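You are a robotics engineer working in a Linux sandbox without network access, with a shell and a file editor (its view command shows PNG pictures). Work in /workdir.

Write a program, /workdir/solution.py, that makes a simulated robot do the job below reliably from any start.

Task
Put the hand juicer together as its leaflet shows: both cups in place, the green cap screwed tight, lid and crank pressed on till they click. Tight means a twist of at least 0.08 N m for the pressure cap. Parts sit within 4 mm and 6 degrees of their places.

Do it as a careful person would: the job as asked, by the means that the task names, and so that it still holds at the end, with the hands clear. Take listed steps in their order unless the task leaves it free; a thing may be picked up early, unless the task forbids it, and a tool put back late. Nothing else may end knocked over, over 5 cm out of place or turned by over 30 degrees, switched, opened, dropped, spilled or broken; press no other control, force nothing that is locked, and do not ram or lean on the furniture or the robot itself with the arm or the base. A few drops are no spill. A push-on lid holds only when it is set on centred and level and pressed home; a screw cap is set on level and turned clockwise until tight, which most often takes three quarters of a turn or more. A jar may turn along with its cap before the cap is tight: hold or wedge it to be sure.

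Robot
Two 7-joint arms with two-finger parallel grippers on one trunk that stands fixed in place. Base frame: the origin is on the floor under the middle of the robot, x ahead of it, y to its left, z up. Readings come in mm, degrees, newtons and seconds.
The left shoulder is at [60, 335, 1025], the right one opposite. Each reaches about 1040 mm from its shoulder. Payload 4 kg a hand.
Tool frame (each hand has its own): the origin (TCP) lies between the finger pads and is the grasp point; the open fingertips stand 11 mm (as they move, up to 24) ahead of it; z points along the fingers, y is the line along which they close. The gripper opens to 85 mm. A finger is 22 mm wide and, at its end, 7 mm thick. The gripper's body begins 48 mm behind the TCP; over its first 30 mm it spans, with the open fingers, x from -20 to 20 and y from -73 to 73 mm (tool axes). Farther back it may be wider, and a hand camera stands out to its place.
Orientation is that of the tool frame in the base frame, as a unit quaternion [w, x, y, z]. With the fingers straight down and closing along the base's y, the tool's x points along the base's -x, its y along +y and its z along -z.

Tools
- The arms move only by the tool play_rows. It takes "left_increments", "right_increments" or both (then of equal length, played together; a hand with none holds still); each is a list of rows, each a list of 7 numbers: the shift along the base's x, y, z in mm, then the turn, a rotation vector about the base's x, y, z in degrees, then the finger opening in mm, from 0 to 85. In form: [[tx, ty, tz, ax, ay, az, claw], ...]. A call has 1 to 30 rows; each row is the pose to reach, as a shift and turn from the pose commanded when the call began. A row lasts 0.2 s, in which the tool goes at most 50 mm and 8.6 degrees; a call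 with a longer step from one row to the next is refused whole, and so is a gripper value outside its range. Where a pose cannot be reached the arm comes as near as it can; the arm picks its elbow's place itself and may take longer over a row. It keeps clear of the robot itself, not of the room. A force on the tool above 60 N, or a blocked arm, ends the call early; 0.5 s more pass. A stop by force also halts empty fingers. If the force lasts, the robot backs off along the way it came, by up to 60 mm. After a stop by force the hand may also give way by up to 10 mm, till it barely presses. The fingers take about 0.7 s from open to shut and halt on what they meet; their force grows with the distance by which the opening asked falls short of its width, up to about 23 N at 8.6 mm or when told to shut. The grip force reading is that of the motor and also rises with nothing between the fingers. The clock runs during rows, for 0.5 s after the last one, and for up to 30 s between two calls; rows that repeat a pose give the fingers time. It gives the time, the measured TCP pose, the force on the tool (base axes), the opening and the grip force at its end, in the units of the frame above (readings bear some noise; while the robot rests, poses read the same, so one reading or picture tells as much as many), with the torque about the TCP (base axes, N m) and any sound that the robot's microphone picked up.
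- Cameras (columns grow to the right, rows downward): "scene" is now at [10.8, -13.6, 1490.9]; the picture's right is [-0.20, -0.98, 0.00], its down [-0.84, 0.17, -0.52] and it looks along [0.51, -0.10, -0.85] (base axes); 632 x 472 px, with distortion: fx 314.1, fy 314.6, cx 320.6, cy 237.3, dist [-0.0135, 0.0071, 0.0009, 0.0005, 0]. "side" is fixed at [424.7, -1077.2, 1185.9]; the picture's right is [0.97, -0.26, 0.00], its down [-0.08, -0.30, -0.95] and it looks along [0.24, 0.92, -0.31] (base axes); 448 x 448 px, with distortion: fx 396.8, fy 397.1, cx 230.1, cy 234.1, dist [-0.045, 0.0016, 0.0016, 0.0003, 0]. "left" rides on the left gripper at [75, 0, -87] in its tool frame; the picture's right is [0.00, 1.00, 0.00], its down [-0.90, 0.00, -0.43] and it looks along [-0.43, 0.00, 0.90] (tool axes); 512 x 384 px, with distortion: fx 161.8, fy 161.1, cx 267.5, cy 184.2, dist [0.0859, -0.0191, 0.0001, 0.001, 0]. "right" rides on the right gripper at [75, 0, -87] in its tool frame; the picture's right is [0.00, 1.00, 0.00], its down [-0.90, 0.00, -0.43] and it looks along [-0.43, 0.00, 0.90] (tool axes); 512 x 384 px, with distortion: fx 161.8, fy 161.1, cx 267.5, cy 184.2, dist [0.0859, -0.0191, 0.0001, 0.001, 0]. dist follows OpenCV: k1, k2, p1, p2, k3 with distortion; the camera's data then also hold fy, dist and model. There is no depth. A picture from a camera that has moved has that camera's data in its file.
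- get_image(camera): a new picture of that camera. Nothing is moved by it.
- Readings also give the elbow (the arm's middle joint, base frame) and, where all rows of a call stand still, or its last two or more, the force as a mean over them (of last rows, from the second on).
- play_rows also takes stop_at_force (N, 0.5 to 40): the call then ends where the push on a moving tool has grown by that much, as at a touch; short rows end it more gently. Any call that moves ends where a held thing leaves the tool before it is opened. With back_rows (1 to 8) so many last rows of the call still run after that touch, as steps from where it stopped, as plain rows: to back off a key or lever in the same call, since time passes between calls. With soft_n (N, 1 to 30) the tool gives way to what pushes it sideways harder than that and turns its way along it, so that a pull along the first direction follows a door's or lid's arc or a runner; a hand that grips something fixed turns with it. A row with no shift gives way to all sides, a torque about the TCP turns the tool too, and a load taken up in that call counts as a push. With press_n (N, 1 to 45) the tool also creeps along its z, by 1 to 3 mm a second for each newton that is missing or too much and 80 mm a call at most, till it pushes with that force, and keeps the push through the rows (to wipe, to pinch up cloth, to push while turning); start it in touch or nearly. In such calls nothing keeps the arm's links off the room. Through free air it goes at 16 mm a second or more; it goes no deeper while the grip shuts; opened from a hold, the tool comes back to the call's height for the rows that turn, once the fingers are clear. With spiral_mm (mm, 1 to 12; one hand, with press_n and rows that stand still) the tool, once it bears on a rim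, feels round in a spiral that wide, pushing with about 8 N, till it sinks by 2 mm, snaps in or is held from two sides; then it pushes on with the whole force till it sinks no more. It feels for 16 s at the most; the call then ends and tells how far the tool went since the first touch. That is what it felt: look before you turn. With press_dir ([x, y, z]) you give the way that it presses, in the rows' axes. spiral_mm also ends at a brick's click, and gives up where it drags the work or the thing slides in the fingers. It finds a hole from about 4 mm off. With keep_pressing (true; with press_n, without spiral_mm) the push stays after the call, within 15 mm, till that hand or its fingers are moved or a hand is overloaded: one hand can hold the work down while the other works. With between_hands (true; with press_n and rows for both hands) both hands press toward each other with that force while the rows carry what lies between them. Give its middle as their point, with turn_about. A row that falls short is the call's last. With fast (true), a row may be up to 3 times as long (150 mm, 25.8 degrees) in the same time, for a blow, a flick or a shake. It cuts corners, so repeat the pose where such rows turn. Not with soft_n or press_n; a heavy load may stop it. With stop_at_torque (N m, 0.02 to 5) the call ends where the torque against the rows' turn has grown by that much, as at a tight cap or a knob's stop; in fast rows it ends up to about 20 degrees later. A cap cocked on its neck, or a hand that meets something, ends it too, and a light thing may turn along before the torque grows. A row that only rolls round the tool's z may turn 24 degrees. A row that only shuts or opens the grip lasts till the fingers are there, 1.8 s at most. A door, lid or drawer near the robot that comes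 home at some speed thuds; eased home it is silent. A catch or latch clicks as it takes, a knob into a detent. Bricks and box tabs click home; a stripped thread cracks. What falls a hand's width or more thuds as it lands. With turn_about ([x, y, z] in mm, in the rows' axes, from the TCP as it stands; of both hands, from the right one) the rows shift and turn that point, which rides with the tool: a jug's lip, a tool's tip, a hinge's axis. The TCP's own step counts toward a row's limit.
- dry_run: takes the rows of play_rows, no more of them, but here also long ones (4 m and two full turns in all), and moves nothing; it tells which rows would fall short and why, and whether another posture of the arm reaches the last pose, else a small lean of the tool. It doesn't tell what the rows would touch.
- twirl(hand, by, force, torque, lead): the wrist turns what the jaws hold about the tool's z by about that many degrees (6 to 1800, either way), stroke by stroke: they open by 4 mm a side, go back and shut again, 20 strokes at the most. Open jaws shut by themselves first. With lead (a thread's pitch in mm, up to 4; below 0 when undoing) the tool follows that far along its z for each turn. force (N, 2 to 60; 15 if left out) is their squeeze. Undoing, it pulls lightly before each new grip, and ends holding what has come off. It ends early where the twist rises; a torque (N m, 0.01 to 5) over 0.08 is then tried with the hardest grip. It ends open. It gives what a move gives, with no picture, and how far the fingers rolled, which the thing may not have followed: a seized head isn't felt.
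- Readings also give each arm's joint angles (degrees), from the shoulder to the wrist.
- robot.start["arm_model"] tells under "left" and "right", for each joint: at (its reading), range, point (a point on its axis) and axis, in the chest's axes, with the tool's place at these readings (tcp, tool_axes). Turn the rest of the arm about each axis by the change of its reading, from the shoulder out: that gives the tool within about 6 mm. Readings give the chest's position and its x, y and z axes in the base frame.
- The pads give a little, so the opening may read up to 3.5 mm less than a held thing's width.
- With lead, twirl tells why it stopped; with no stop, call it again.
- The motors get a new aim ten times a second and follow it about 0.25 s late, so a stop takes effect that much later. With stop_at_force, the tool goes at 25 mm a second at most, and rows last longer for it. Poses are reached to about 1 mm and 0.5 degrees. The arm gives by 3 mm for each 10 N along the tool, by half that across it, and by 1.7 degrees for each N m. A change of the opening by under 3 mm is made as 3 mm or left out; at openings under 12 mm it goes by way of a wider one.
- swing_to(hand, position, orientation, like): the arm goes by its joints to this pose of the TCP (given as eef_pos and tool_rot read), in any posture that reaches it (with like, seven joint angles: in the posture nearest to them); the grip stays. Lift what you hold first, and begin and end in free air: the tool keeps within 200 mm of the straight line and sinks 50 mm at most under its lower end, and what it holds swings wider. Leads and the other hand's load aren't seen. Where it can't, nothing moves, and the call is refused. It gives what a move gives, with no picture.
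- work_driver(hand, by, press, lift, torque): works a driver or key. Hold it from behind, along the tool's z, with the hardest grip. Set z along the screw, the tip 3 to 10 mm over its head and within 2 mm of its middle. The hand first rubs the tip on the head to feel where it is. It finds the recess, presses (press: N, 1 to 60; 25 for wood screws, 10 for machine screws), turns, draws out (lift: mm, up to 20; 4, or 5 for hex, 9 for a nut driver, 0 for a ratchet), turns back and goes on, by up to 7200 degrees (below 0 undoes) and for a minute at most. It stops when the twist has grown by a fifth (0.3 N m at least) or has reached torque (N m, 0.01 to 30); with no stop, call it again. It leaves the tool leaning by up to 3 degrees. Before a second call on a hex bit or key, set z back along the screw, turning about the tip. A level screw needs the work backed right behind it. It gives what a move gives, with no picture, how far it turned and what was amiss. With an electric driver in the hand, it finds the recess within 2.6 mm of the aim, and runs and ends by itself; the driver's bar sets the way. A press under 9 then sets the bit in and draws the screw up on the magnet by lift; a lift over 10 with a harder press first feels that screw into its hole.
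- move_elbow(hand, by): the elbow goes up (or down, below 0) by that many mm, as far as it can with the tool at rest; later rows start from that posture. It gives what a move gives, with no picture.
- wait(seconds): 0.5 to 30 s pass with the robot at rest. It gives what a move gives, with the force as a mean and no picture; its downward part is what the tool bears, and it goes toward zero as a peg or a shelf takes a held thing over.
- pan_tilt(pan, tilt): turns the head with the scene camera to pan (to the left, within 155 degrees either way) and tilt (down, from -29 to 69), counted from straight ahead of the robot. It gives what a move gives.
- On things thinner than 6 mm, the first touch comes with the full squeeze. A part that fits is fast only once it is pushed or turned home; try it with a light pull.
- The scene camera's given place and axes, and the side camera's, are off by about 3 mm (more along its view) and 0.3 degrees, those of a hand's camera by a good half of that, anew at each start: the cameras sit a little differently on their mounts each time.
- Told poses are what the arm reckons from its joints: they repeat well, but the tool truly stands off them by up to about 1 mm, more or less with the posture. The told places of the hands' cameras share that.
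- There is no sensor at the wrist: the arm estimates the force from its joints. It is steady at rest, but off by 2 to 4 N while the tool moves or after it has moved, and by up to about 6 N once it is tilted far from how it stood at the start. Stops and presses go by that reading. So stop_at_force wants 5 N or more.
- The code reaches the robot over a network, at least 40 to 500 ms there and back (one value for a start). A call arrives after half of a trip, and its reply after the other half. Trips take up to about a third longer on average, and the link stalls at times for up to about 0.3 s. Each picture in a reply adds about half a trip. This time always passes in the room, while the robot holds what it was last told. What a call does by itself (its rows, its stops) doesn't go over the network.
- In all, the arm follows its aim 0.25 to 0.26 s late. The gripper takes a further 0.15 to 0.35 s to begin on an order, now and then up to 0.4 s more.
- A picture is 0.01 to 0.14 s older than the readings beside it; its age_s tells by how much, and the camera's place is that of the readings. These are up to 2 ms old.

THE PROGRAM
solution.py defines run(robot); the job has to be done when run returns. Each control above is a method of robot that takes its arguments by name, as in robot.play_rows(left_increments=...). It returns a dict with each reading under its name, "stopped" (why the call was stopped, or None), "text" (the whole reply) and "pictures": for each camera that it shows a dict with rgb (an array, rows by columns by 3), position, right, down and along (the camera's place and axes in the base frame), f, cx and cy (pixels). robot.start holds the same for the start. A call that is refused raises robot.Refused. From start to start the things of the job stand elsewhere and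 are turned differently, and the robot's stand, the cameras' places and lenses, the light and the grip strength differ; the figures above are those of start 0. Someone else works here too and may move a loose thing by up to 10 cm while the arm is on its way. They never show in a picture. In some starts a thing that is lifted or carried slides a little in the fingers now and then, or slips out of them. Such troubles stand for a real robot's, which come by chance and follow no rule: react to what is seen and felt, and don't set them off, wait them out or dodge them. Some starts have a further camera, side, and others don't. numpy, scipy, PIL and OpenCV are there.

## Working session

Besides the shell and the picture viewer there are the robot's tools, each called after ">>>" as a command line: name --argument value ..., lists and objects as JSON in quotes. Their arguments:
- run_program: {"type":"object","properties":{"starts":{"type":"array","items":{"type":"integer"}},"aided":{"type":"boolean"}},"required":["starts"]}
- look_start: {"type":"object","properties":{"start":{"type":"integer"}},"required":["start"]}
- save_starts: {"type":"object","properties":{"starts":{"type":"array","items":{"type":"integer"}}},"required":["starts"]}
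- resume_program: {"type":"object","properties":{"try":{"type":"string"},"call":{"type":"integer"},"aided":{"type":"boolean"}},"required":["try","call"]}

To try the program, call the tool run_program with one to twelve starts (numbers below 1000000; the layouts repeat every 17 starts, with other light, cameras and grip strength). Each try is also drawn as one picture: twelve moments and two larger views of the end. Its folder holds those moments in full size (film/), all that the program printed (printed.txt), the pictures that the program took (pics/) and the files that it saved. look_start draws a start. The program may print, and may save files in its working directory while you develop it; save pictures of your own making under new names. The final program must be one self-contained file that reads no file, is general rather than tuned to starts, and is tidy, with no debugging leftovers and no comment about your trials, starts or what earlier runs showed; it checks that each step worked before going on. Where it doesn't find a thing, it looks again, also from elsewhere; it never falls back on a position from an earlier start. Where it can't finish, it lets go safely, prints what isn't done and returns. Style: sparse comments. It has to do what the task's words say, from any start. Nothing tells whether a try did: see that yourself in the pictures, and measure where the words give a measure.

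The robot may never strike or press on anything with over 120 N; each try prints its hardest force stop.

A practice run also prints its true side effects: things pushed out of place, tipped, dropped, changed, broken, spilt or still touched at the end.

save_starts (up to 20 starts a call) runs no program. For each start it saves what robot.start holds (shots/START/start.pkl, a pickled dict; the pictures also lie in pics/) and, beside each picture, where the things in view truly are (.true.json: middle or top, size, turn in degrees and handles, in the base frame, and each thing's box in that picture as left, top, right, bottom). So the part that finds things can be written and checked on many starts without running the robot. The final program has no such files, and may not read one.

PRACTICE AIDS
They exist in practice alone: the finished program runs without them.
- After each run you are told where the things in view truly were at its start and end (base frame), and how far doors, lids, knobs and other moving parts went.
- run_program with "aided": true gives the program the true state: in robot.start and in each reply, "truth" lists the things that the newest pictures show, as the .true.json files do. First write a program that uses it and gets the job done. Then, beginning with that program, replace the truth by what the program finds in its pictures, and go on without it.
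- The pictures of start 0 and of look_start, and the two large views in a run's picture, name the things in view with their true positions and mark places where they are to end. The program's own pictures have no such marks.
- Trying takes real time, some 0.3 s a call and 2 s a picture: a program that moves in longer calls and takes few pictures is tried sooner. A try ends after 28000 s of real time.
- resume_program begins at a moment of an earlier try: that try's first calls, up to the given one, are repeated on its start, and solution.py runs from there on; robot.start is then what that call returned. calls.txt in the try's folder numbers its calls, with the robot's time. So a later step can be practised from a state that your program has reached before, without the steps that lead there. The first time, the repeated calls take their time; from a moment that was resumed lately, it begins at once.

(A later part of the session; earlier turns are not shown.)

```bash
cd /workdir; ls dev; wc -l dev/*.py; cat dev/mk.sh; cat dev/a_geom.py dev/b_hand.py
```

```text
a_geom.py
b_hand.py
b_parts.py
c_vision.py
calib.pkl
d_arm.py
dimfit.py
dims.py
e1.py
e2.py
e3.py
e4.py
e_find.py
f_plan.py
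fing.py
fitdims.py
fitdims2.py
g_job.py
lib0.py
load.py
mk.sh
ov.py
rl.py
stats.py
stats2.py
t.py
tfind.py
tplan.py
tshow.py
view.py
world0.pkl
world1.pkl
world10.pkl
world11.pkl
world12.pkl
world13.pkl
world14.pkl
world15.pkl
world16.pkl
world17.pkl
world18.pkl
world19.pkl
world2.pkl
world3.pkl
world4.pkl
world5.pkl
world6.pkl
world7.pkl
world8.pkl
world9.pkl
x1.py
x2.py
x3.py
z_dev.py
   266 dev/a_geom.py
    53 dev/b_hand.py
    62 dev/b_parts.py
   267 dev/c_vision.py
   138 dev/d_arm.py
    25 dev/dimfit.py
    22 dev/dims.py
    11 dev/e1.py
    23 dev/e2.py
    39 dev/e3.py
    26 dev/e4.py
   240 dev/e_find.py
   190 dev/f_plan.py
    30 dev/fing.py
    50 dev/fitdims.py
    41 dev/fitdims2.py
   226 dev/g_job.py
    46 dev/lib0.py
    12 dev/load.py
    10 dev/ov.py
    33 dev/rl.py
     9 dev/stats.py
    24 dev/stats2.py
     6 dev/t.py
    32 dev/tfind.py
    25 dev/tplan.py
    16 dev/tshow.py
    30 dev/view.py
     5 dev/x1.py
     2 dev/x2.py
    14 dev/x3.py
    56 dev/z_dev.py
  2029 total
#!/bin/bash
# mk.sh [experiment file]: dev build of solution.py
cd /workdir/dev; cat a_geom.py b_hand.py b_parts.py c_vision.py d_arm.py e_find.py f_plan.py g_job.py z_dev.py $1 > ../solution.py; python3 -c "import ast;ast.parse(open('/workdir/solution.py').read())"
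"""Assembles the hand juicer: finds each part by fitting its shape to the pictures, then plans, grips, seats and checks it."""
import copy
import functools
import itertools
from collections import namedtuple

import cv2
import numpy as np
from scipy.spatial import ConvexHull, cKDTree
from scipy.spatial.transform import Rotation

UP = np.array([0.0, 0.0, 1.0])
HANDS = ("left", "right")


# ---------------------------------------------------------------- geometry

def vec(*a):
    return np.array(a, float)


def norm(v):
    return np.linalg.norm(v, axis=-1)


def unit(v):
    v = np.asarray(v, float)
    return v / np.maximum(norm(v), 1e-9)[..., None]


def turn(degrees):
    return Rotation.from_rotvec(np.radians(degrees)).as_matrix()


def turn_of(R):
    return np.degrees(Rotation.from_matrix(R).as_rotvec())


def frame(p=(0, 0, 0), R=None):
    T = np.eye(4)
    T[:3, 3] = p
    if R is not None:
        T[:3, :3] = R
    return T


def shift(x=0.0, y=0.0, z=0.0):
    return frame((x, y, z))


def spin(axis, degrees):
    c, s = np.cos(np.radians(degrees)), np.sin(np.radians(degrees))
    i, j = (axis + 1) % 3, (axis + 2) % 3
    T = np.eye(4)
    T[i, i], T[i, j], T[j, i], T[j, j] = c, -s, s, c
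    return T


def rx(a):
    return spin(0, a)


def ry(a):
    return spin(1, a)


def rz(a):
    return spin(2, a)


def inv(T):
    return frame(-T[:3, :3].T @ T[:3, 3], T[:3, :3].T)


def apply(T, points):
    return np.asarray(points, float) @ T[:3, :3].T + T[:3, 3]


def nudged(T, step, pivot=(0, 0, 0)):
    """T shifted by step[:3] and turned by step[3:] about its own point pivot, both in the outer axes."""
    R = turn(step[3:]) @ T[:3, :3]
    return frame(apply(T, pivot) + step[:3] - R @ np.asarray(pivot, float), R)


def angle(a, b):
    return np.degrees(np.arccos(np.clip(dot(unit(a), unit(b)), -1, 1)))


def dot(a, b):
    return np.sum(a * b, -1)


def heading(v):
    return np.degrees(np.arctan2(v[1], v[0]))


def wrap(a):
    return (a + 180.0) % 360.0 - 180.0


def apart(A, B):
    return norm(A[:3, 3] - B[:3, 3]), norm(turn_of(A[:3, :3] @ B[:3, :3].T))


def blend(A, B, t):
    return nudged(A, t * np.r_[B[:3, 3] - A[:3, 3], turn_of(B[:3, :3] @ A[:3, :3].T)])


# ---------------------------------------------------------------- shapes

class Round:
    """A solid of revolution. The profile runs counter-clockwise in (r, z); rims index its visible circles."""

    def __init__(self, profile, rims=(), sides=(), at=(0, 0), clear=False, colour=None):
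        self.profile = np.array(profile, float)
        self.ends = np.roll(self.profile, -1, 0)
        self.at = vec(*at, 0)
        self.rims, self.sides, self.clear, self.colour = rims, sides, clear, colour
        along = unit(self.ends - self.profile)
        self.normals = np.c_[along[:, 1], -along[:, 0]]
        self.real = (self.profile[:, 0] + self.ends[:, 0]) > 0

    def ring(self, r, z, normal, gap):
        n = max(6, int(2 * np.pi * r / gap))
        a = (np.arange(n) + 0.5) * 2 * np.pi / n
        radial = np.c_[np.cos(a), np.sin(a), 0 * a]
        return self.at + radial * r + UP * z, np.cross(UP, radial), radial * normal[0] + UP * normal[1]

    def creases(self, gap):
        return [self.ring(*self.profile[i], unit(self.normals[i] + self.normals[i - 1]), gap) for i in self.rims]

    def limbs(self, eye, gap):
        e, found = eye - self.at, []
        for i in self.sides:
            (r0, z0), (r1, z1), (nr, nz) = self.profile[i], self.ends[i], self.normals[i]
            c = (nr * r0 + nz * (z0 - e[2])) / (nr * np.hypot(e[0], e[1]) + 1e-9)
            if abs(c) < 0.97:
                n = max(1, int(np.hypot(r1 - r0, z1 - z0) / gap))
                t = ((np.arange(n) + 0.5) / n)[:, None]
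                for a in np.arctan2(e[1], e[0]) + np.arccos(c) * vec(1, -1):
                    radial = vec(np.cos(a), np.sin(a), 0)
                    along = radial * (r1 - r0) + UP * (z1 - z0)
                    found.append((self.at + radial * r0 + UP * z0 + t * along, np.tile(unit(along), (n, 1)),
                                  np.tile(radial * nr + UP * nz, (n, 1))))
        return found

    def skin(self, gap):
        found = []
        for a, b, normal in zip(self.profile[self.real], self.ends[self.real], self.normals[self.real]):
            n = max(1, int(round(norm(b - a) / gap)))
            found += [self.ring(*(a + (b - a) * (k + 0.5) / n), normal, gap)[::2] for k in range(n)]
        return found

    def corners(self):
        return np.vstack([self.ring(r, z, (0, 0), r / 4)[0] for r, z in self.profile if r])

    def hides(self, points, eye):
        p, d = points - self.at, eye - points
        a, b = self.profile[self.real], self.ends[self.real]
        dz = np.where(np.abs(b[:, 1] - a[:, 1]) < 0.01, 0.01, b[:, 1] - a[:, 1])
        slope = (b[:, 0] - a[:, 0]) / dz
        r, rate = a[:, 0] + slope * (p[:, 2:] - a[:, 1]), slope * d[:, 2:]
        A = (d[:, :2] ** 2).sum(1)[:, None] - rate ** 2 + 1e-9
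        B = (p[:, :2] * d[:, :2]).sum(1)[:, None] - r * rate
        disc = B * B - A * ((p[:, :2] ** 2).sum(1)[:, None] - r * r)
        root, hit = np.sqrt(np.maximum(disc, 0)), False
        for t in ((-B + root) / A, (-B - root) / A):
            u = (p[:, 2:] + t * d[:, 2:] - a[:, 1]) / dz
            hit = hit | ((disc > 0) & (t > 0) & (t < 1) & (u >= 0) & (u <= 1))
        return hit.any(1)

    def distance(self, points):
        p = points - self.at
        r, z = np.hypot(p[:, 0], p[:, 1]), p[:, 2]
        best, inside = np.full(len(p), np.inf), np.zeros(len(p), bool)
        for (r0, z0), (r1, z1) in zip(self.profile[self.real], self.ends[self.real]):
            dr, dz = r1 - r0, z1 - z0
            t = np.clip(((r - r0) * dr + (z - z0) * dz) / (dr * dr + dz * dz), 0, 1)
            best = np.minimum(best, (r - r0 - t * dr) ** 2 + (z - z0 - t * dz) ** 2)
            if dz:
                inside ^= ((z0 > z) != (z1 > z)) & (r < r0 + (z - z0) * dr / dz)
        return np.sqrt(best) * np.where(inside, -1, 1)


def rod(r, z0, z1, at=(0, 0), rims=(1, 2), colour=None):
    return Round([(0, z0), (r, z0), (r, z1), (0, z1)], rims, (1,), at, colour=colour)


def tube(inner, outer, z0, z1, at=(0, 0), rims=(1, 2, 3), sides=(1,), clear=False, colour=None):
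    return Round([(inner, z0), (outer, z0), (outer, z1), (inner, z1)], rims, sides, at, clear, colour)


class Block:
    clear = False

    def __init__(self, low, high, drawn=True, colour=None):
        self.middle, self.half = (vec(*high) + low) / 2, (vec(*high) - low) / 2
        self.drawn, self.colour = drawn, colour

    def creases(self, gap):
        return []

    def limbs(self, eye, gap):
        found, axes, e = [], np.eye(3), eye - self.middle
        for k, si, sj in itertools.product(range(3 * self.drawn), (-1, 1), (-1, 1)):
            i, j = (k + 1) % 3, (k + 2) % 3
            if (si * e[i] > self.half[i]) != (sj * e[j] > self.half[j]):
                n, out = max(1, int(2 * self.half[k] / gap)), axes[i] * si + axes[j] * sj
                t = ((np.arange(n) + 0.5) * 2 / n - 1)[:, None]
                found.append((self.middle + (out + t * axes[k]) * self.half, np.tile(axes[k], (n, 1)),
                              np.tile(out * 0.7, (n, 1))))
        return found

    def skin(self, gap):
        found, counts = [], np.maximum(1, np.round(2 * self.half / gap)).astype(int)
        for k, s in itertools.product(range(3), (-1, 1)):
            ticks = [[s] if i == k else (np.arange(n) + 0.5) * 2 / n - 1 for i, n in enumerate(counts)]
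            p = self.middle + np.array(list(itertools.product(*ticks))) * self.half
            found.append((p, np.tile(np.eye(3)[k] * s, (len(p), 1))))
        return found

    def corners(self):
        return self.middle + self.half * np.array(list(itertools.product((-1, 1), repeat=3)))

    def hides(self, points, eye):
        d = eye - points + 1e-9
        t0, t1 = (self.middle - self.half - points) / d, (self.middle + self.half - points) / d
        return np.maximum(np.minimum(t0, t1).max(1), 0) < np.minimum(np.maximum(t0, t1).min(1), 1)

    def distance(self, points):
        q = np.abs(points - self.middle) - self.half
        return norm(np.maximum(q, 0)) + np.minimum(q.max(1), 0)


class Shape:
    """A part in its own frame: the origin at its foot, z up its axis."""

    def __init__(self, *solids, gap=3.0, keyed=False, shown=lambda p: p[:, 2] > -0.1):
        self.solids, self.gap, self.keyed, self.shown = solids, gap, keyed, shown
        patches = [(p, n, s.colour) for s in solids for p, n in s.skin(max(gap * 1.5, 4))]
        self.skin = np.vstack([p for p, _, _ in patches])
        self.normals = np.vstack([n for _, n, _ in patches])
        self.colours = np.array([c or "" for p, _, c in patches for _ in p])
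        self.middle = (self.skin.min(0) + self.skin.max(0)) / 2
        self.radius = norm(self.skin - self.middle).max() + 2
        self.creases = [c for s in solids for c in s.creases(gap)]
        self.corners = [s.corners() for s in solids]
        self.hull = np.vstack(self.corners)
        self.cloud = np.vstack([self.skin, self.hull] + [c[0] for c in self.creases])

    def hides(self, points, eye):
        hit = np.zeros(len(points), bool)
        for solid in self.solids:
            if not solid.clear:
                hit |= solid.hides(points, eye)
        return hit

    def edges(self, eye):
        """Points, tangents and outward normals of the edges seen from eye."""
        found = self.creases + [e for s in self.solids for e in s.limbs(eye, self.gap)]
        p, tangent, out = (np.vstack(x) for x in zip(*found))
        seen = ~self.hides(p + 0.4 * out, eye) & self.shown(p)
        return p[seen], tangent[seen], out[seen]

    def distance(self, points):
        return np.min([s.distance(points) for s in self.solids], 0)


def tip_of(opening):
    """How far the fingertips stand ahead of the TCP."""
    return np.sqrt(57.15 ** 2 - (opening / 2 - 4.9) ** 2) - 32.0


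def hand_pieces(opening):
    """The hand as convex pieces in the tool frame: fingers and links, palm, camera, wrist."""
    h, t = opening / 2, tip_of(opening)
    a = np.radians(46 * (1 - opening / 85))
    ky, kz = 30.6 + 31.5 * np.cos(a) + 3.8 * np.sin(a), -83.5 + 31.5 * np.sin(a) - 3.8 * np.cos(a)
    links = [(11, [(h, t), (h + 7, t), (h + 13, t - 22), (h + 14, t - 38), (h, t - 38)]),
             (14, [(h + 1, t - 38), (h + 16, t - 36), (h + 31, t - 47), (h + 29, t - 57), (h + 2, t - 50)]),
             (14, [(h + 19, t - 50), (h + 31, t - 47), (ky + 7, kz), (ky + 2, kz - 7), (ky - 7, kz - 2)]),
             (19.5, [(h + 1, t - 42), (h + 9, t - 38), (h + 14, t - 47), (20, -80), (7, -76)])]
    pieces = [np.array([(x, s * y, z) for x in (-w, w) for y, z in corners], float)
              for w, corners in links for s in (-1, 1)]
    palm = [(x * w, y * b, z) for w, b, z in ((16, 24, -48), (24, 40, -62), (38, 42, -85), (38, 42, -105)) for x in (-1, 1) for y in (-1, 1)]
    camera = [(x, y, z) for x, z in ((62, -89), (90, -76), (104, -108), (36, -135), (36, -115)) for y in (-17, 17)]
    wrist = [(x, y, z) for x, z in ((-42, -105), (42, -105), (90, -150), (90, -190), (-46, -310), (46, -310)) for y in (-46, 46)]
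    return pieces + [np.array(p, float) for p in (palm, camera, wrist)]


def filled(corners):
    return (corners[:, None] + (corners - corners[:, None]) * np.linspace(0, 0.5, 4)[:, None, None, None]).reshape(-1, 3)


@functools.lru_cache(None)
def hand_cloud():
    points = np.vstack([filled(p) for p in hand_pieces(85)])
    return np.unique(np.round(points / 12), axis=0) * 12


@functools.lru_cache(None)
def hand_hulls(opening):
    return [(p.min(0), p.max(0), np.unique(ConvexHull(p).equations.round(5), axis=0)) for p in hand_pieces(opening)]


def hand_gaps(T, opening, cloud, far=30.0):
    """For each piece of the hand, how near the points come to it; below zero if they are inside."""
    p = apply(inv(T), cloud)
    p = p[(np.abs(p[:, 0] - 25) < 80 + far) & (np.abs(p[:, 1]) < 75 + far) & (p[:, 2] < 25 + far)]
    gaps = []
    for low, high, planes in hand_hulls(round(opening)):
        boxed = np.maximum(low - p, p - high).max(1)
        near = boxed < far
        gaps.append(np.maximum((p[near] @ planes[:, :3].T + planes[:, 3]).max(1), boxed[near]).min(initial=far))
    return np.array(gaps)


PADS = Shape(Block((-10.9, 42.7, -22), (9, 50.7, 11)), Block((-10.9, -50.7, -22), (9, -42.7, 11)), gap=1.5,
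             shown=lambda p: (p[:, 2] > -15) & ((np.abs(p[:, 1]) < 50.6) | (p[:, 2] > 3)))
```

```bash
cd /workdir; cat dev/b_parts.py dev/c_vision.py
```

```text
# ---------------------------------------------------------------- the juicer

def cup(**look):
    return Shape(Round([(0, 0), (25.3, 0), (28.4, 64), (25.4, 64), (22.5, 3), (0, 3)], (1, 2, 3), (1,), **look))


DECK, DRUM, CUP_X, PIN_Y = 6.0, 80.0, 118.0, 68.1
STUD_X, CHUTE_Y, KNOB_Y = -104.0, 35.1, -68.0

SHAPES = {
    "stand": Shape(
        Block((-155.3, -85.2, 0), (155.3, 85.2, 4), colour="grey"),
        Round([(0, DECK), (79.2, DECK), (78.9, 73.2), (76.3, DRUM), (0, DRUM)], (1, 3), (1, 2), colour="pale"),
        tube(51.2, 56, 79, 80.1, rims=(2, 3), sides=()), rod(3.9, DRUM, 102, (0, PIN_Y), rims=(2,)),
        *[tube(27.1, 31.6, 5, 6.2, (x, 0), (2, 3), ()) for x in (-CUP_X, CUP_X)], gap=5, keyed=True),
    "pulp cup": cup(colour="black"),
    "juice cup": cup(clear=True, colour="clear"),
    "bowl": Shape(
        Round([(0, 0), (49.4, 0), (58.3, 74.2), (55, 74.2), (47, 8.5), (46, 5), (0, 5)], (1, 2, 3, 4), (1,)),
        Round([(0, 5), (5, 5), (5, 76), (3, 80), (0, 80)], (), (1,)),
        Block((52, -11.6, 7.5), (127, 11.6, 22), colour="orange"),
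        Block((-126.5, -11.6, 7.5), (-52, 11.6, 22), colour="black"),
        rod(4.4, 22, 35.2, (STUD_X, 0), rims=(2,)), tube(4.4, 9.3, 6.4, 14.6, (0, PIN_Y)), keyed=True),
    "cap": Shape(Round([(6, 0), (14, 0), (14.2, 16), (13.2, 18), (0, 18), (0, 14), (6, 14)], (0, 1, 3), (1,), colour="green"), gap=2),
    "seal": Shape(tube(6.3, 20, 0, 9, colour="orange"), gap=2),
    "strainer": Shape(
        Round([(21.2, 0), (21.2, 4), (43.5, 62), (41.9, 62), (19.5, 4), (5.5, 4), (5.5, 0)], (0, 4, 5), (1,), colour="steel"),
        tube(41.9, 45.9, 62, 72, colour="black")),
    "auger": Shape(Round([(0, 0), (15, 0), (25, 62), (19.9, 69), (0, 69)], (1, 3), (), colour="brown"), rod(6.9, 69, 142), gap=2),
    "lid": Shape(
        Round([(7.4, 0), (50.6, 0), (50.6, 8), (59.2, 8), (59.2, 26.3), (7.4, 26.3)], (3, 4, 5), (3,), colour="pale"),
        tube(13.7, 16.3, 26.3, 54, (0, CHUTE_Y), (2, 3)), keyed=True),
    "pusher": Shape(Round([(0, 0), (11.7, 0), (11.7, 28), (16.9, 28), (16.9, 34), (15.1, 43), (0, 43)],
                          (1, 3, 5), (1, 3, 4), colour="orange"), gap=2),
    "crank": Shape(
        rod(12, 0, 21, colour="black"), Block((-7.3, -77.2, 0.6), (7.3, -11, 7.7), colour="black"),
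        Round([(0, 7.7), (8.5, 7.7), (11.5, 36), (9.2, 42), (0, 42)], (3,), (1, 2), (0, KNOB_Y), colour="orange"),
        gap=2, keyed=True),
}
SHAPES["board"] = Shape(Block((-410, -165, 0), (410, 165, 12)), gap=12)
SHAPES["ring"] = Shape(tube(17, 20, 0, 5), gap=2)
SHAPES["leaflet"] = Shape(Block((0, -210, 0), (3, 210, 297)), gap=10)
TABLE = Shape(Block((-600, -350, -1), (600, 350, 0)), gap=20)

TABLE_Z, BOARD_Z, LEAFLET_LEAN = 740.0, 752.0, 27.0

# For each loose part: its most telling colour, that patch's radius, and the tilts in which it can rest.
Look = namedtuple("Look", "colour radius tilts")
LOOKS = {
    "bowl": Look("orange", 14, (0,)),
    "lid": Look("pale", 50, (0,)),
    "strainer": Look("steel", 35, (0, 69, 50, 180)),
    "pulp cup": Look("black", 28, (0, 87, 180)),
    "auger": Look("brown", 22, (0, 81)),
    "seal": Look("orange", 16, (0, 25)),
    "pusher": Look("orange", 15, (0, 80, 180)),
    "crank": Look("orange", 12, (0, 86, -86)),
    "cap": Look("green", 13, (0, 90, 180)),
    "juice cup": Look("clear", 28, (0, 87, 180)),
}


# ---------------------------------------------------------------- pictures

def above(x, limit, width):
    return 0.5 + 0.5 * np.tanh((x - limit) / (2 * width))


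# Functions of log red/green, log green/blue and log brightness, each relative to the board.
COLOURS = {
    "green": lambda a, b, v: above(-a, 0.2, 0.04) * above(b - a, 0.25, 0.05),
    "orange": lambda a, b, v: above(a + b + 0.45 * v, 0.2, 0.06),
    "brown": lambda a, b, v: above(a - b, 0.03, 0.04) * above(a, 0.07, 0.04) * above(-v, 0.35, 0.1),
    "black": lambda a, b, v: above(-a - b - 0.15 * v, 0.0, 0.05) * above(-v, 0.45, 0.12),
    "steel": lambda a, b, v: above(-a - b, 0.0, 0.07) * above(-v, 0.0, 0.15),
    "grey": lambda a, b, v: above(-a - b, 0.15, 0.05),
    "pale": lambda a, b, v: above(-a - b, 0.15, 0.05) * above(v, -0.2, 0.1),
    "clear": lambda a, b, v: np.clip(0.5 - a - b, 0, 1) * above(v, -0.9, 0.1),
}


class View:
    """One picture with its camera. mount is the camera's offset from its told place; hand is the tool that bears it."""

    def __init__(self, picture, mount, hand=None, opening=85.0, strangers=()):
        axes = np.array([picture[k] for k in ("right", "down", "along")], float).T
        self.told = frame(picture["position"], Rotation.from_matrix(axes).as_matrix())
        self.mount, self.hand = mount, hand
        self.focal = vec(picture["f"], picture.get("fy", picture["f"]))
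        self.centre = vec(picture["cx"], picture["cy"]) - 0.5
        self.dist = picture.get("dist", np.zeros(5))
        self.rgb = cv2.GaussianBlur(np.asarray(picture["rgb"], np.float32), (0, 0), 0.6)
        self.gx, self.gy = (cv2.Scharr(self.rgb, -1, *d, scale=1 / 32) for d in ((1, 0), (0, 1)))
        self.grain = 1.5 + float(np.median(norm(self.gx)))
        self.free = np.zeros(self.rgb.shape[:2], np.float32)
        self.free[2:-2, 2:-2] = 1
        if hand is not None:
            self.mask(hand, hand_pieces(opening)[:-2])
        for T, width in strangers:
            self.mask(T, hand_pieces(width))
        xx, xy, yy = ((a * b).sum(2) for a, b in ((self.gx, self.gx), (self.gx, self.gy), (self.gy, self.gy)))
        ways = np.dstack([xx - yy, 2 * xy]) * (self.free / (xx + yy + (3 * self.grain) ** 2))[..., None]
        self.ways = cv2.GaussianBlur(ways, (0, 0), 1.2)
        self.tones, self.likes = np.log(self.rgb + 8), {}

    def balance(self, board):
        """Takes the board's wood as the measure of colour and brightness."""
        grid = np.mgrid[-400:400:40j, -160:160:16j, 12:12:1j].reshape(3, -1).T
        uv = self.project(apply(board, grid))
        tones = sample(self.tones, uv[sample(self.free, uv) > 0.99])
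        wood = tones[(tones[:, 0] - tones[:, 2] > 0.25) & (tones[:, 0] - tones[:, 1] < 0.33)]
        if len(wood) < 20:
            wood = tones if len(tones) else self.tones.reshape(-1, 3)
        self.tones -= np.median(wood, 0)
        return self

    def like(self, colour):
        if colour not in self.likes:
            r, g, b = cv2.split(self.tones)
            self.likes[colour] = COLOURS[colour](r - g, g - b, g) * self.free
        return self.likes[colour]

    def paint(self, mask, points):
        uv = self.project(points)
        uv = uv[uv[:, 0] > -1e4]
        if len(uv):
            cv2.fillConvexPoly(mask, cv2.convexHull(np.round(uv).astype(np.int32)), 1)

    @property
    def pose(self):
        return self.told @ self.mount

    @property
    def eye(self):
        return self.pose[:3, 3]

    def mask(self, T, pieces):
        """Leaves out the pixels that these pieces of a hand at T cover."""
        hidden = np.zeros(self.free.shape, np.uint8)
        for piece in pieces:
            self.paint(hidden, apply(T, filled(piece)))
        self.free[cv2.dilate(hidden, np.ones((3, 3), np.uint8)) > 0] = 0

    def shifted(self, by):
        view = copy.copy(self)
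        view.told = frame(by) @ self.told
        return view

    def shows(self, point, others=()):
        return sample(self.free, self.project(point[None]))[0] > 0.5 and not covered(point[None], self.eye, others)[0]

    def unmasked(self):
        view = copy.copy(self)
        view.free = np.ones_like(self.free)
        return view

    def project(self, points):
        P = self.pose
        c = (points - P[:3, 3]) @ P[:3, :3]
        x, y = c[..., 0] / np.maximum(c[..., 2], 1), c[..., 1] / np.maximum(c[..., 2], 1)
        k1, k2, p1, p2, k3 = self.dist
        r2 = x * x + y * y
        q = np.minimum(r2, 3.6)
        k = 1 + q * (k1 + q * (k2 + q * k3))
        uv = np.stack([x * k + 2 * p1 * x * y + p2 * (r2 + 2 * x * x),
                       y * k + 2 * p2 * x * y + p1 * (r2 + 2 * y * y)], -1) * self.focal + self.centre
        uv[r2 > 9] = -2e4
        return uv

    def slopes(self, points):
        """Pixels, and how they move per mm along each axis."""
        uv = self.project(points + np.vstack([np.zeros(3), np.eye(3)])[:, None])
        return uv[0], (uv[1:] - uv[0]).transpose(1, 2, 0)

    def outline(self, shape, T, others=()):
        """The shape's edge points that show: places, pixels, pixel normals, pixel slopes, pixel lengths."""
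        p, tangent, out = shape.edges(apply(inv(T), self.eye))
        p, tangent, out = apply(T, p), tangent @ T[:3, :3].T, out @ T[:3, :3].T
        uv, J = self.slopes(p)
        seen = sample(self.free, uv) > 0.99
        seen[seen] = ~covered(p[seen] + 0.5 * out[seen], self.eye, others)
        along = np.einsum("nij,nj->ni", J[seen], tangent[seen])
        return p[seen], uv[seen], unit(along[:, ::-1] * vec(1, -1)), J[seen], norm(along) * shape.gap

    def match(self, shape, T, reach, others=()):
        """For each edge point: its place, pixels per mm across the edge, the way to the picture's edge, a weight."""
        p, uv, n, J, length = self.outline(shape, T, others)
        if len(p) < 4:
            return np.zeros((0, 3)), np.zeros((0, 3)), np.zeros(0), np.zeros(0), np.zeros(0)
        offsets = np.arange(-np.ceil(reach) - 0.5, np.ceil(reach) + 0.6, 0.5)
        at = uv[:, None] + offsets[:, None] * n[:, None]
        gx, gy = sample(self.gx, at), sample(self.gy, at)
        nx, ny = n[:, 0, None, None], n[:, 1, None, None]
        across = norm(gx * nx + gy * ny)
        clean = np.maximum(across ** 2 - 3 * norm(gy * nx - gx * ny) ** 2, 0) * (sample(self.free, at) > 0.99)
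        strength = (clean / (across ** 2 + (1.5 * self.grain) ** 2))[:, 1:-1]
        before, here, after = across[:, :-2], across[:, 1:-1], across[:, 2:]
        strength *= (here >= before) & (here > after)
        best = np.argmax(strength * here ** 0.25 * np.exp(-(offsets[1:-1] / reach) ** 2), 1)
        i = np.arange(len(p)), best
        fine = 0.25 * (after[i] - before[i]) / np.maximum(2 * here[i] - before[i] - after[i], 1e-6)
        length = np.minimum(length, 3.0)
        return p, np.einsum("ni,nij->nj", n, J), offsets[1:-1][best] + np.clip(fine, -0.3, 0.3), strength[i] * length, length


def sample(image, uv):
    flat = np.asarray(uv, np.float32).reshape(-1, 2)
    padded = np.zeros((len(flat) // 256 + 1, 256, 2), np.float32)
    padded.reshape(-1, 2)[:len(flat)] = flat
    found = cv2.remap(image, padded, None, cv2.INTER_LINEAR).reshape((-1,) + image.shape[2:])
    return found[:len(flat)].reshape(np.shape(uv)[:-1] + image.shape[2:])


def covered(points, eye, others):
    hit = np.zeros(len(points), bool)
    for shape, T in others:
        middle, ray = apply(T, shape.middle) - points, eye - points
        t = np.clip((middle * ray).sum(1) / (ray * ray).sum(1), 0, 1)
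        near = ~hit & (norm(middle - t[:, None] * ray) < shape.radius)
        if near.any():
            hit[near] = shape.hides(apply(inv(T), points[near]), apply(inv(T), eye))
    return hit


def lever(points, pull, pivot):
    return np.c_[pull, np.radians(np.cross(points - pivot, pull))]


def robust_step(A, way, weight, reach, so_far):
    step = np.zeros(len(so_far))
    for _ in range(4):
        w = weight / (1 + ((way - A @ step) / (0.3 * reach)) ** 2) / (1 + reach ** 2)
        step = np.linalg.solve((A.T * w) @ A + np.eye(len(step)), (A.T * w) @ way - so_far)
    return step


def fit(shape, T, views, freedom, others=(), reaches=(4, 3, 2, 1.5, 1.2), axes=np.eye(3), pivot=None, focus=np.inf):
    """Moves the pose T onto the pictures' edges, most of all those within focus of the pivot.

    freedom holds the likely errors along and about axes, in mm and degrees.
    """
    pivot = shape.middle if pivot is None else pivot
    basis = np.kron(np.eye(2), axes) * np.asarray(freedom, float)
    total = np.zeros(6)
    for reach in reaches:
        p, pull, way, weight, _ = (np.concatenate(x) for x in zip(*[v.match(shape, T, reach, others) for v in views]))
        weight = weight / (1 + (norm(p - apply(T, pivot)) / focus) ** 4)
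        step = robust_step(lever(p, pull, apply(T, pivot)) @ basis, way, weight, reach, total)
        T, total = nudged(T, basis @ step, pivot), total + step
    return T


def support(shape, T, views, others=()):
    """The share of the outline that the pictures bear out, in all of its directions, and its length in pixels."""
    _, pull, way, weight, length = (np.concatenate(x) for x in zip(*[v.match(shape, T, 1.5, others) for v in views]))
    sector = np.round(heading(pull.T) / 45).astype(int) % 4
    found, lengths = (np.bincount(sector, x, 4) for x in (weight * np.exp(-(way / 1.1) ** 2), length))
    return (np.sqrt(found).sum() / np.sqrt(lengths + 3).sum()) ** 2, length.sum()


def patches(shape, T, view, others):
    """Pixels and pixel slopes of the shape's coloured faces that show, by colour."""
    p, eye = shape.skin + 0.5 * shape.normals, apply(inv(T), view.eye)
    facing = np.flatnonzero(((shape.normals * unit(eye - p)).sum(1) > 0.3) & (shape.colours != ""))
    facing = facing[::len(facing) // 80 + 1]
    facing = facing[~shape.hides(p[facing], eye)]
    p = apply(T, p[facing])
    uv, J = view.slopes(p)
    seen = (sample(view.free, uv) > 0.99) & ~covered(p, view.eye, others)
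    colours = shape.colours[facing]
    return [(c, uv[seen & (colours == c)], J[seen & (colours == c)]) for c in sorted(set(colours[seen]))]


def colouring(shape, T, views, others=()):
    found = {}
    for view in views:
        for colour, uv, _ in patches(shape, T, view, others):
            found.setdefault(colour, []).extend(sample(view.like(colour), uv))
    return np.prod([np.mean(x) for x in found.values()]) ** (1 / len(found)) if found else 0.0


def scan(shape, T, views, others, radius, step, coloured=True):
    """The best level shift of the pose T, with its score."""
    ticks = np.arange(-radius, radius + 0.1, step)
    shifts = np.array(list(itertools.product(ticks, ticks)), np.float32)
    edge, count, tint, tinted = np.zeros(len(shifts)), 20, np.zeros(len(shifts)), 5

    def moved(uv, J):
        return uv + (shifts @ J[:, :, :2].reshape(-1, 2).T).reshape(len(shifts), -1, 2)

    for view in views:
        _, uv, n, J, _ = view.outline(shape, T, others)
        uv, n, J = (x[::len(n) // 90 + 1] for x in (uv, n, J))
        doubled = np.c_[n[:, 0] ** 2 - n[:, 1] ** 2, 2 * n[:, 0] * n[:, 1]]
        edge += sample(view.ways, moved(uv, J)).reshape(len(shifts), -1) @ doubled.ravel()
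        count += len(uv)
        for colour, uv, J in patches(shape, T, view, others) if coloured else ():
            tint += sample(view.like(colour), moved(uv[::2], J[::2])).sum(1)
            tinted += len(uv[::2])
    score = edge / count * (0.3 + tint / tinted)
    return score.max(), shift(*shifts[score.argmax()]) @ T


def calibrate(views, shape, T, freedom, trust):
    """Corrects the cameras' mounts in place, from their own fingertips and from a shape that they all see."""
    mounts = list({id(v.mount): v.mount for v in views}.values())
    slack = vec(2, 2, 3, 0.2, 0.2, 0.2)
    scale = np.r_[freedom, np.tile(slack, len(mounts))]
    total = np.r_[np.zeros(6), np.concatenate([np.r_[m[:3, 3], turn_of(m[:3, :3])] / slack for m in mounts])]
    bare = {view: view.unmasked() for view in views if view.hand is not None}
    for reach in (3, 2, 1.5, 1.2, 1.2) if trust else (6, 5, 4, 3, 2):
        rows = []
        for view in views:
            column = 6 + 6 * [m is view.mount for m in mounts].index(True)
            targets = [(view, shape, T, trust)] + ([(bare[view], PADS, view.hand, 1.0)] if view in bare else [])
            for seen_in, target, pose, share in targets:
                p, pull, way, weight, _ = seen_in.match(target, pose, reach)
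                A = np.zeros((len(p), len(scale)))
                A[:, :6] = lever(p, pull, apply(T, shape.middle)) * (target is shape)
                A[:, column:column + 6] = -lever(p, pull, view.eye) @ np.kron(np.eye(2), view.pose[:3, :3])
                rows.append((A * scale, way, weight * share))
        step = robust_step(*(np.concatenate(x) for x in zip(*rows)), reach, total)
        total, change = total + step, (step * scale).reshape(-1, 6)
        T = nudged(T, change[0], shape.middle)
        for mount, d in zip(mounts, change[1:]):
            mount[:] = mount @ frame(d[:3], turn(d[3:]))
    return T
```

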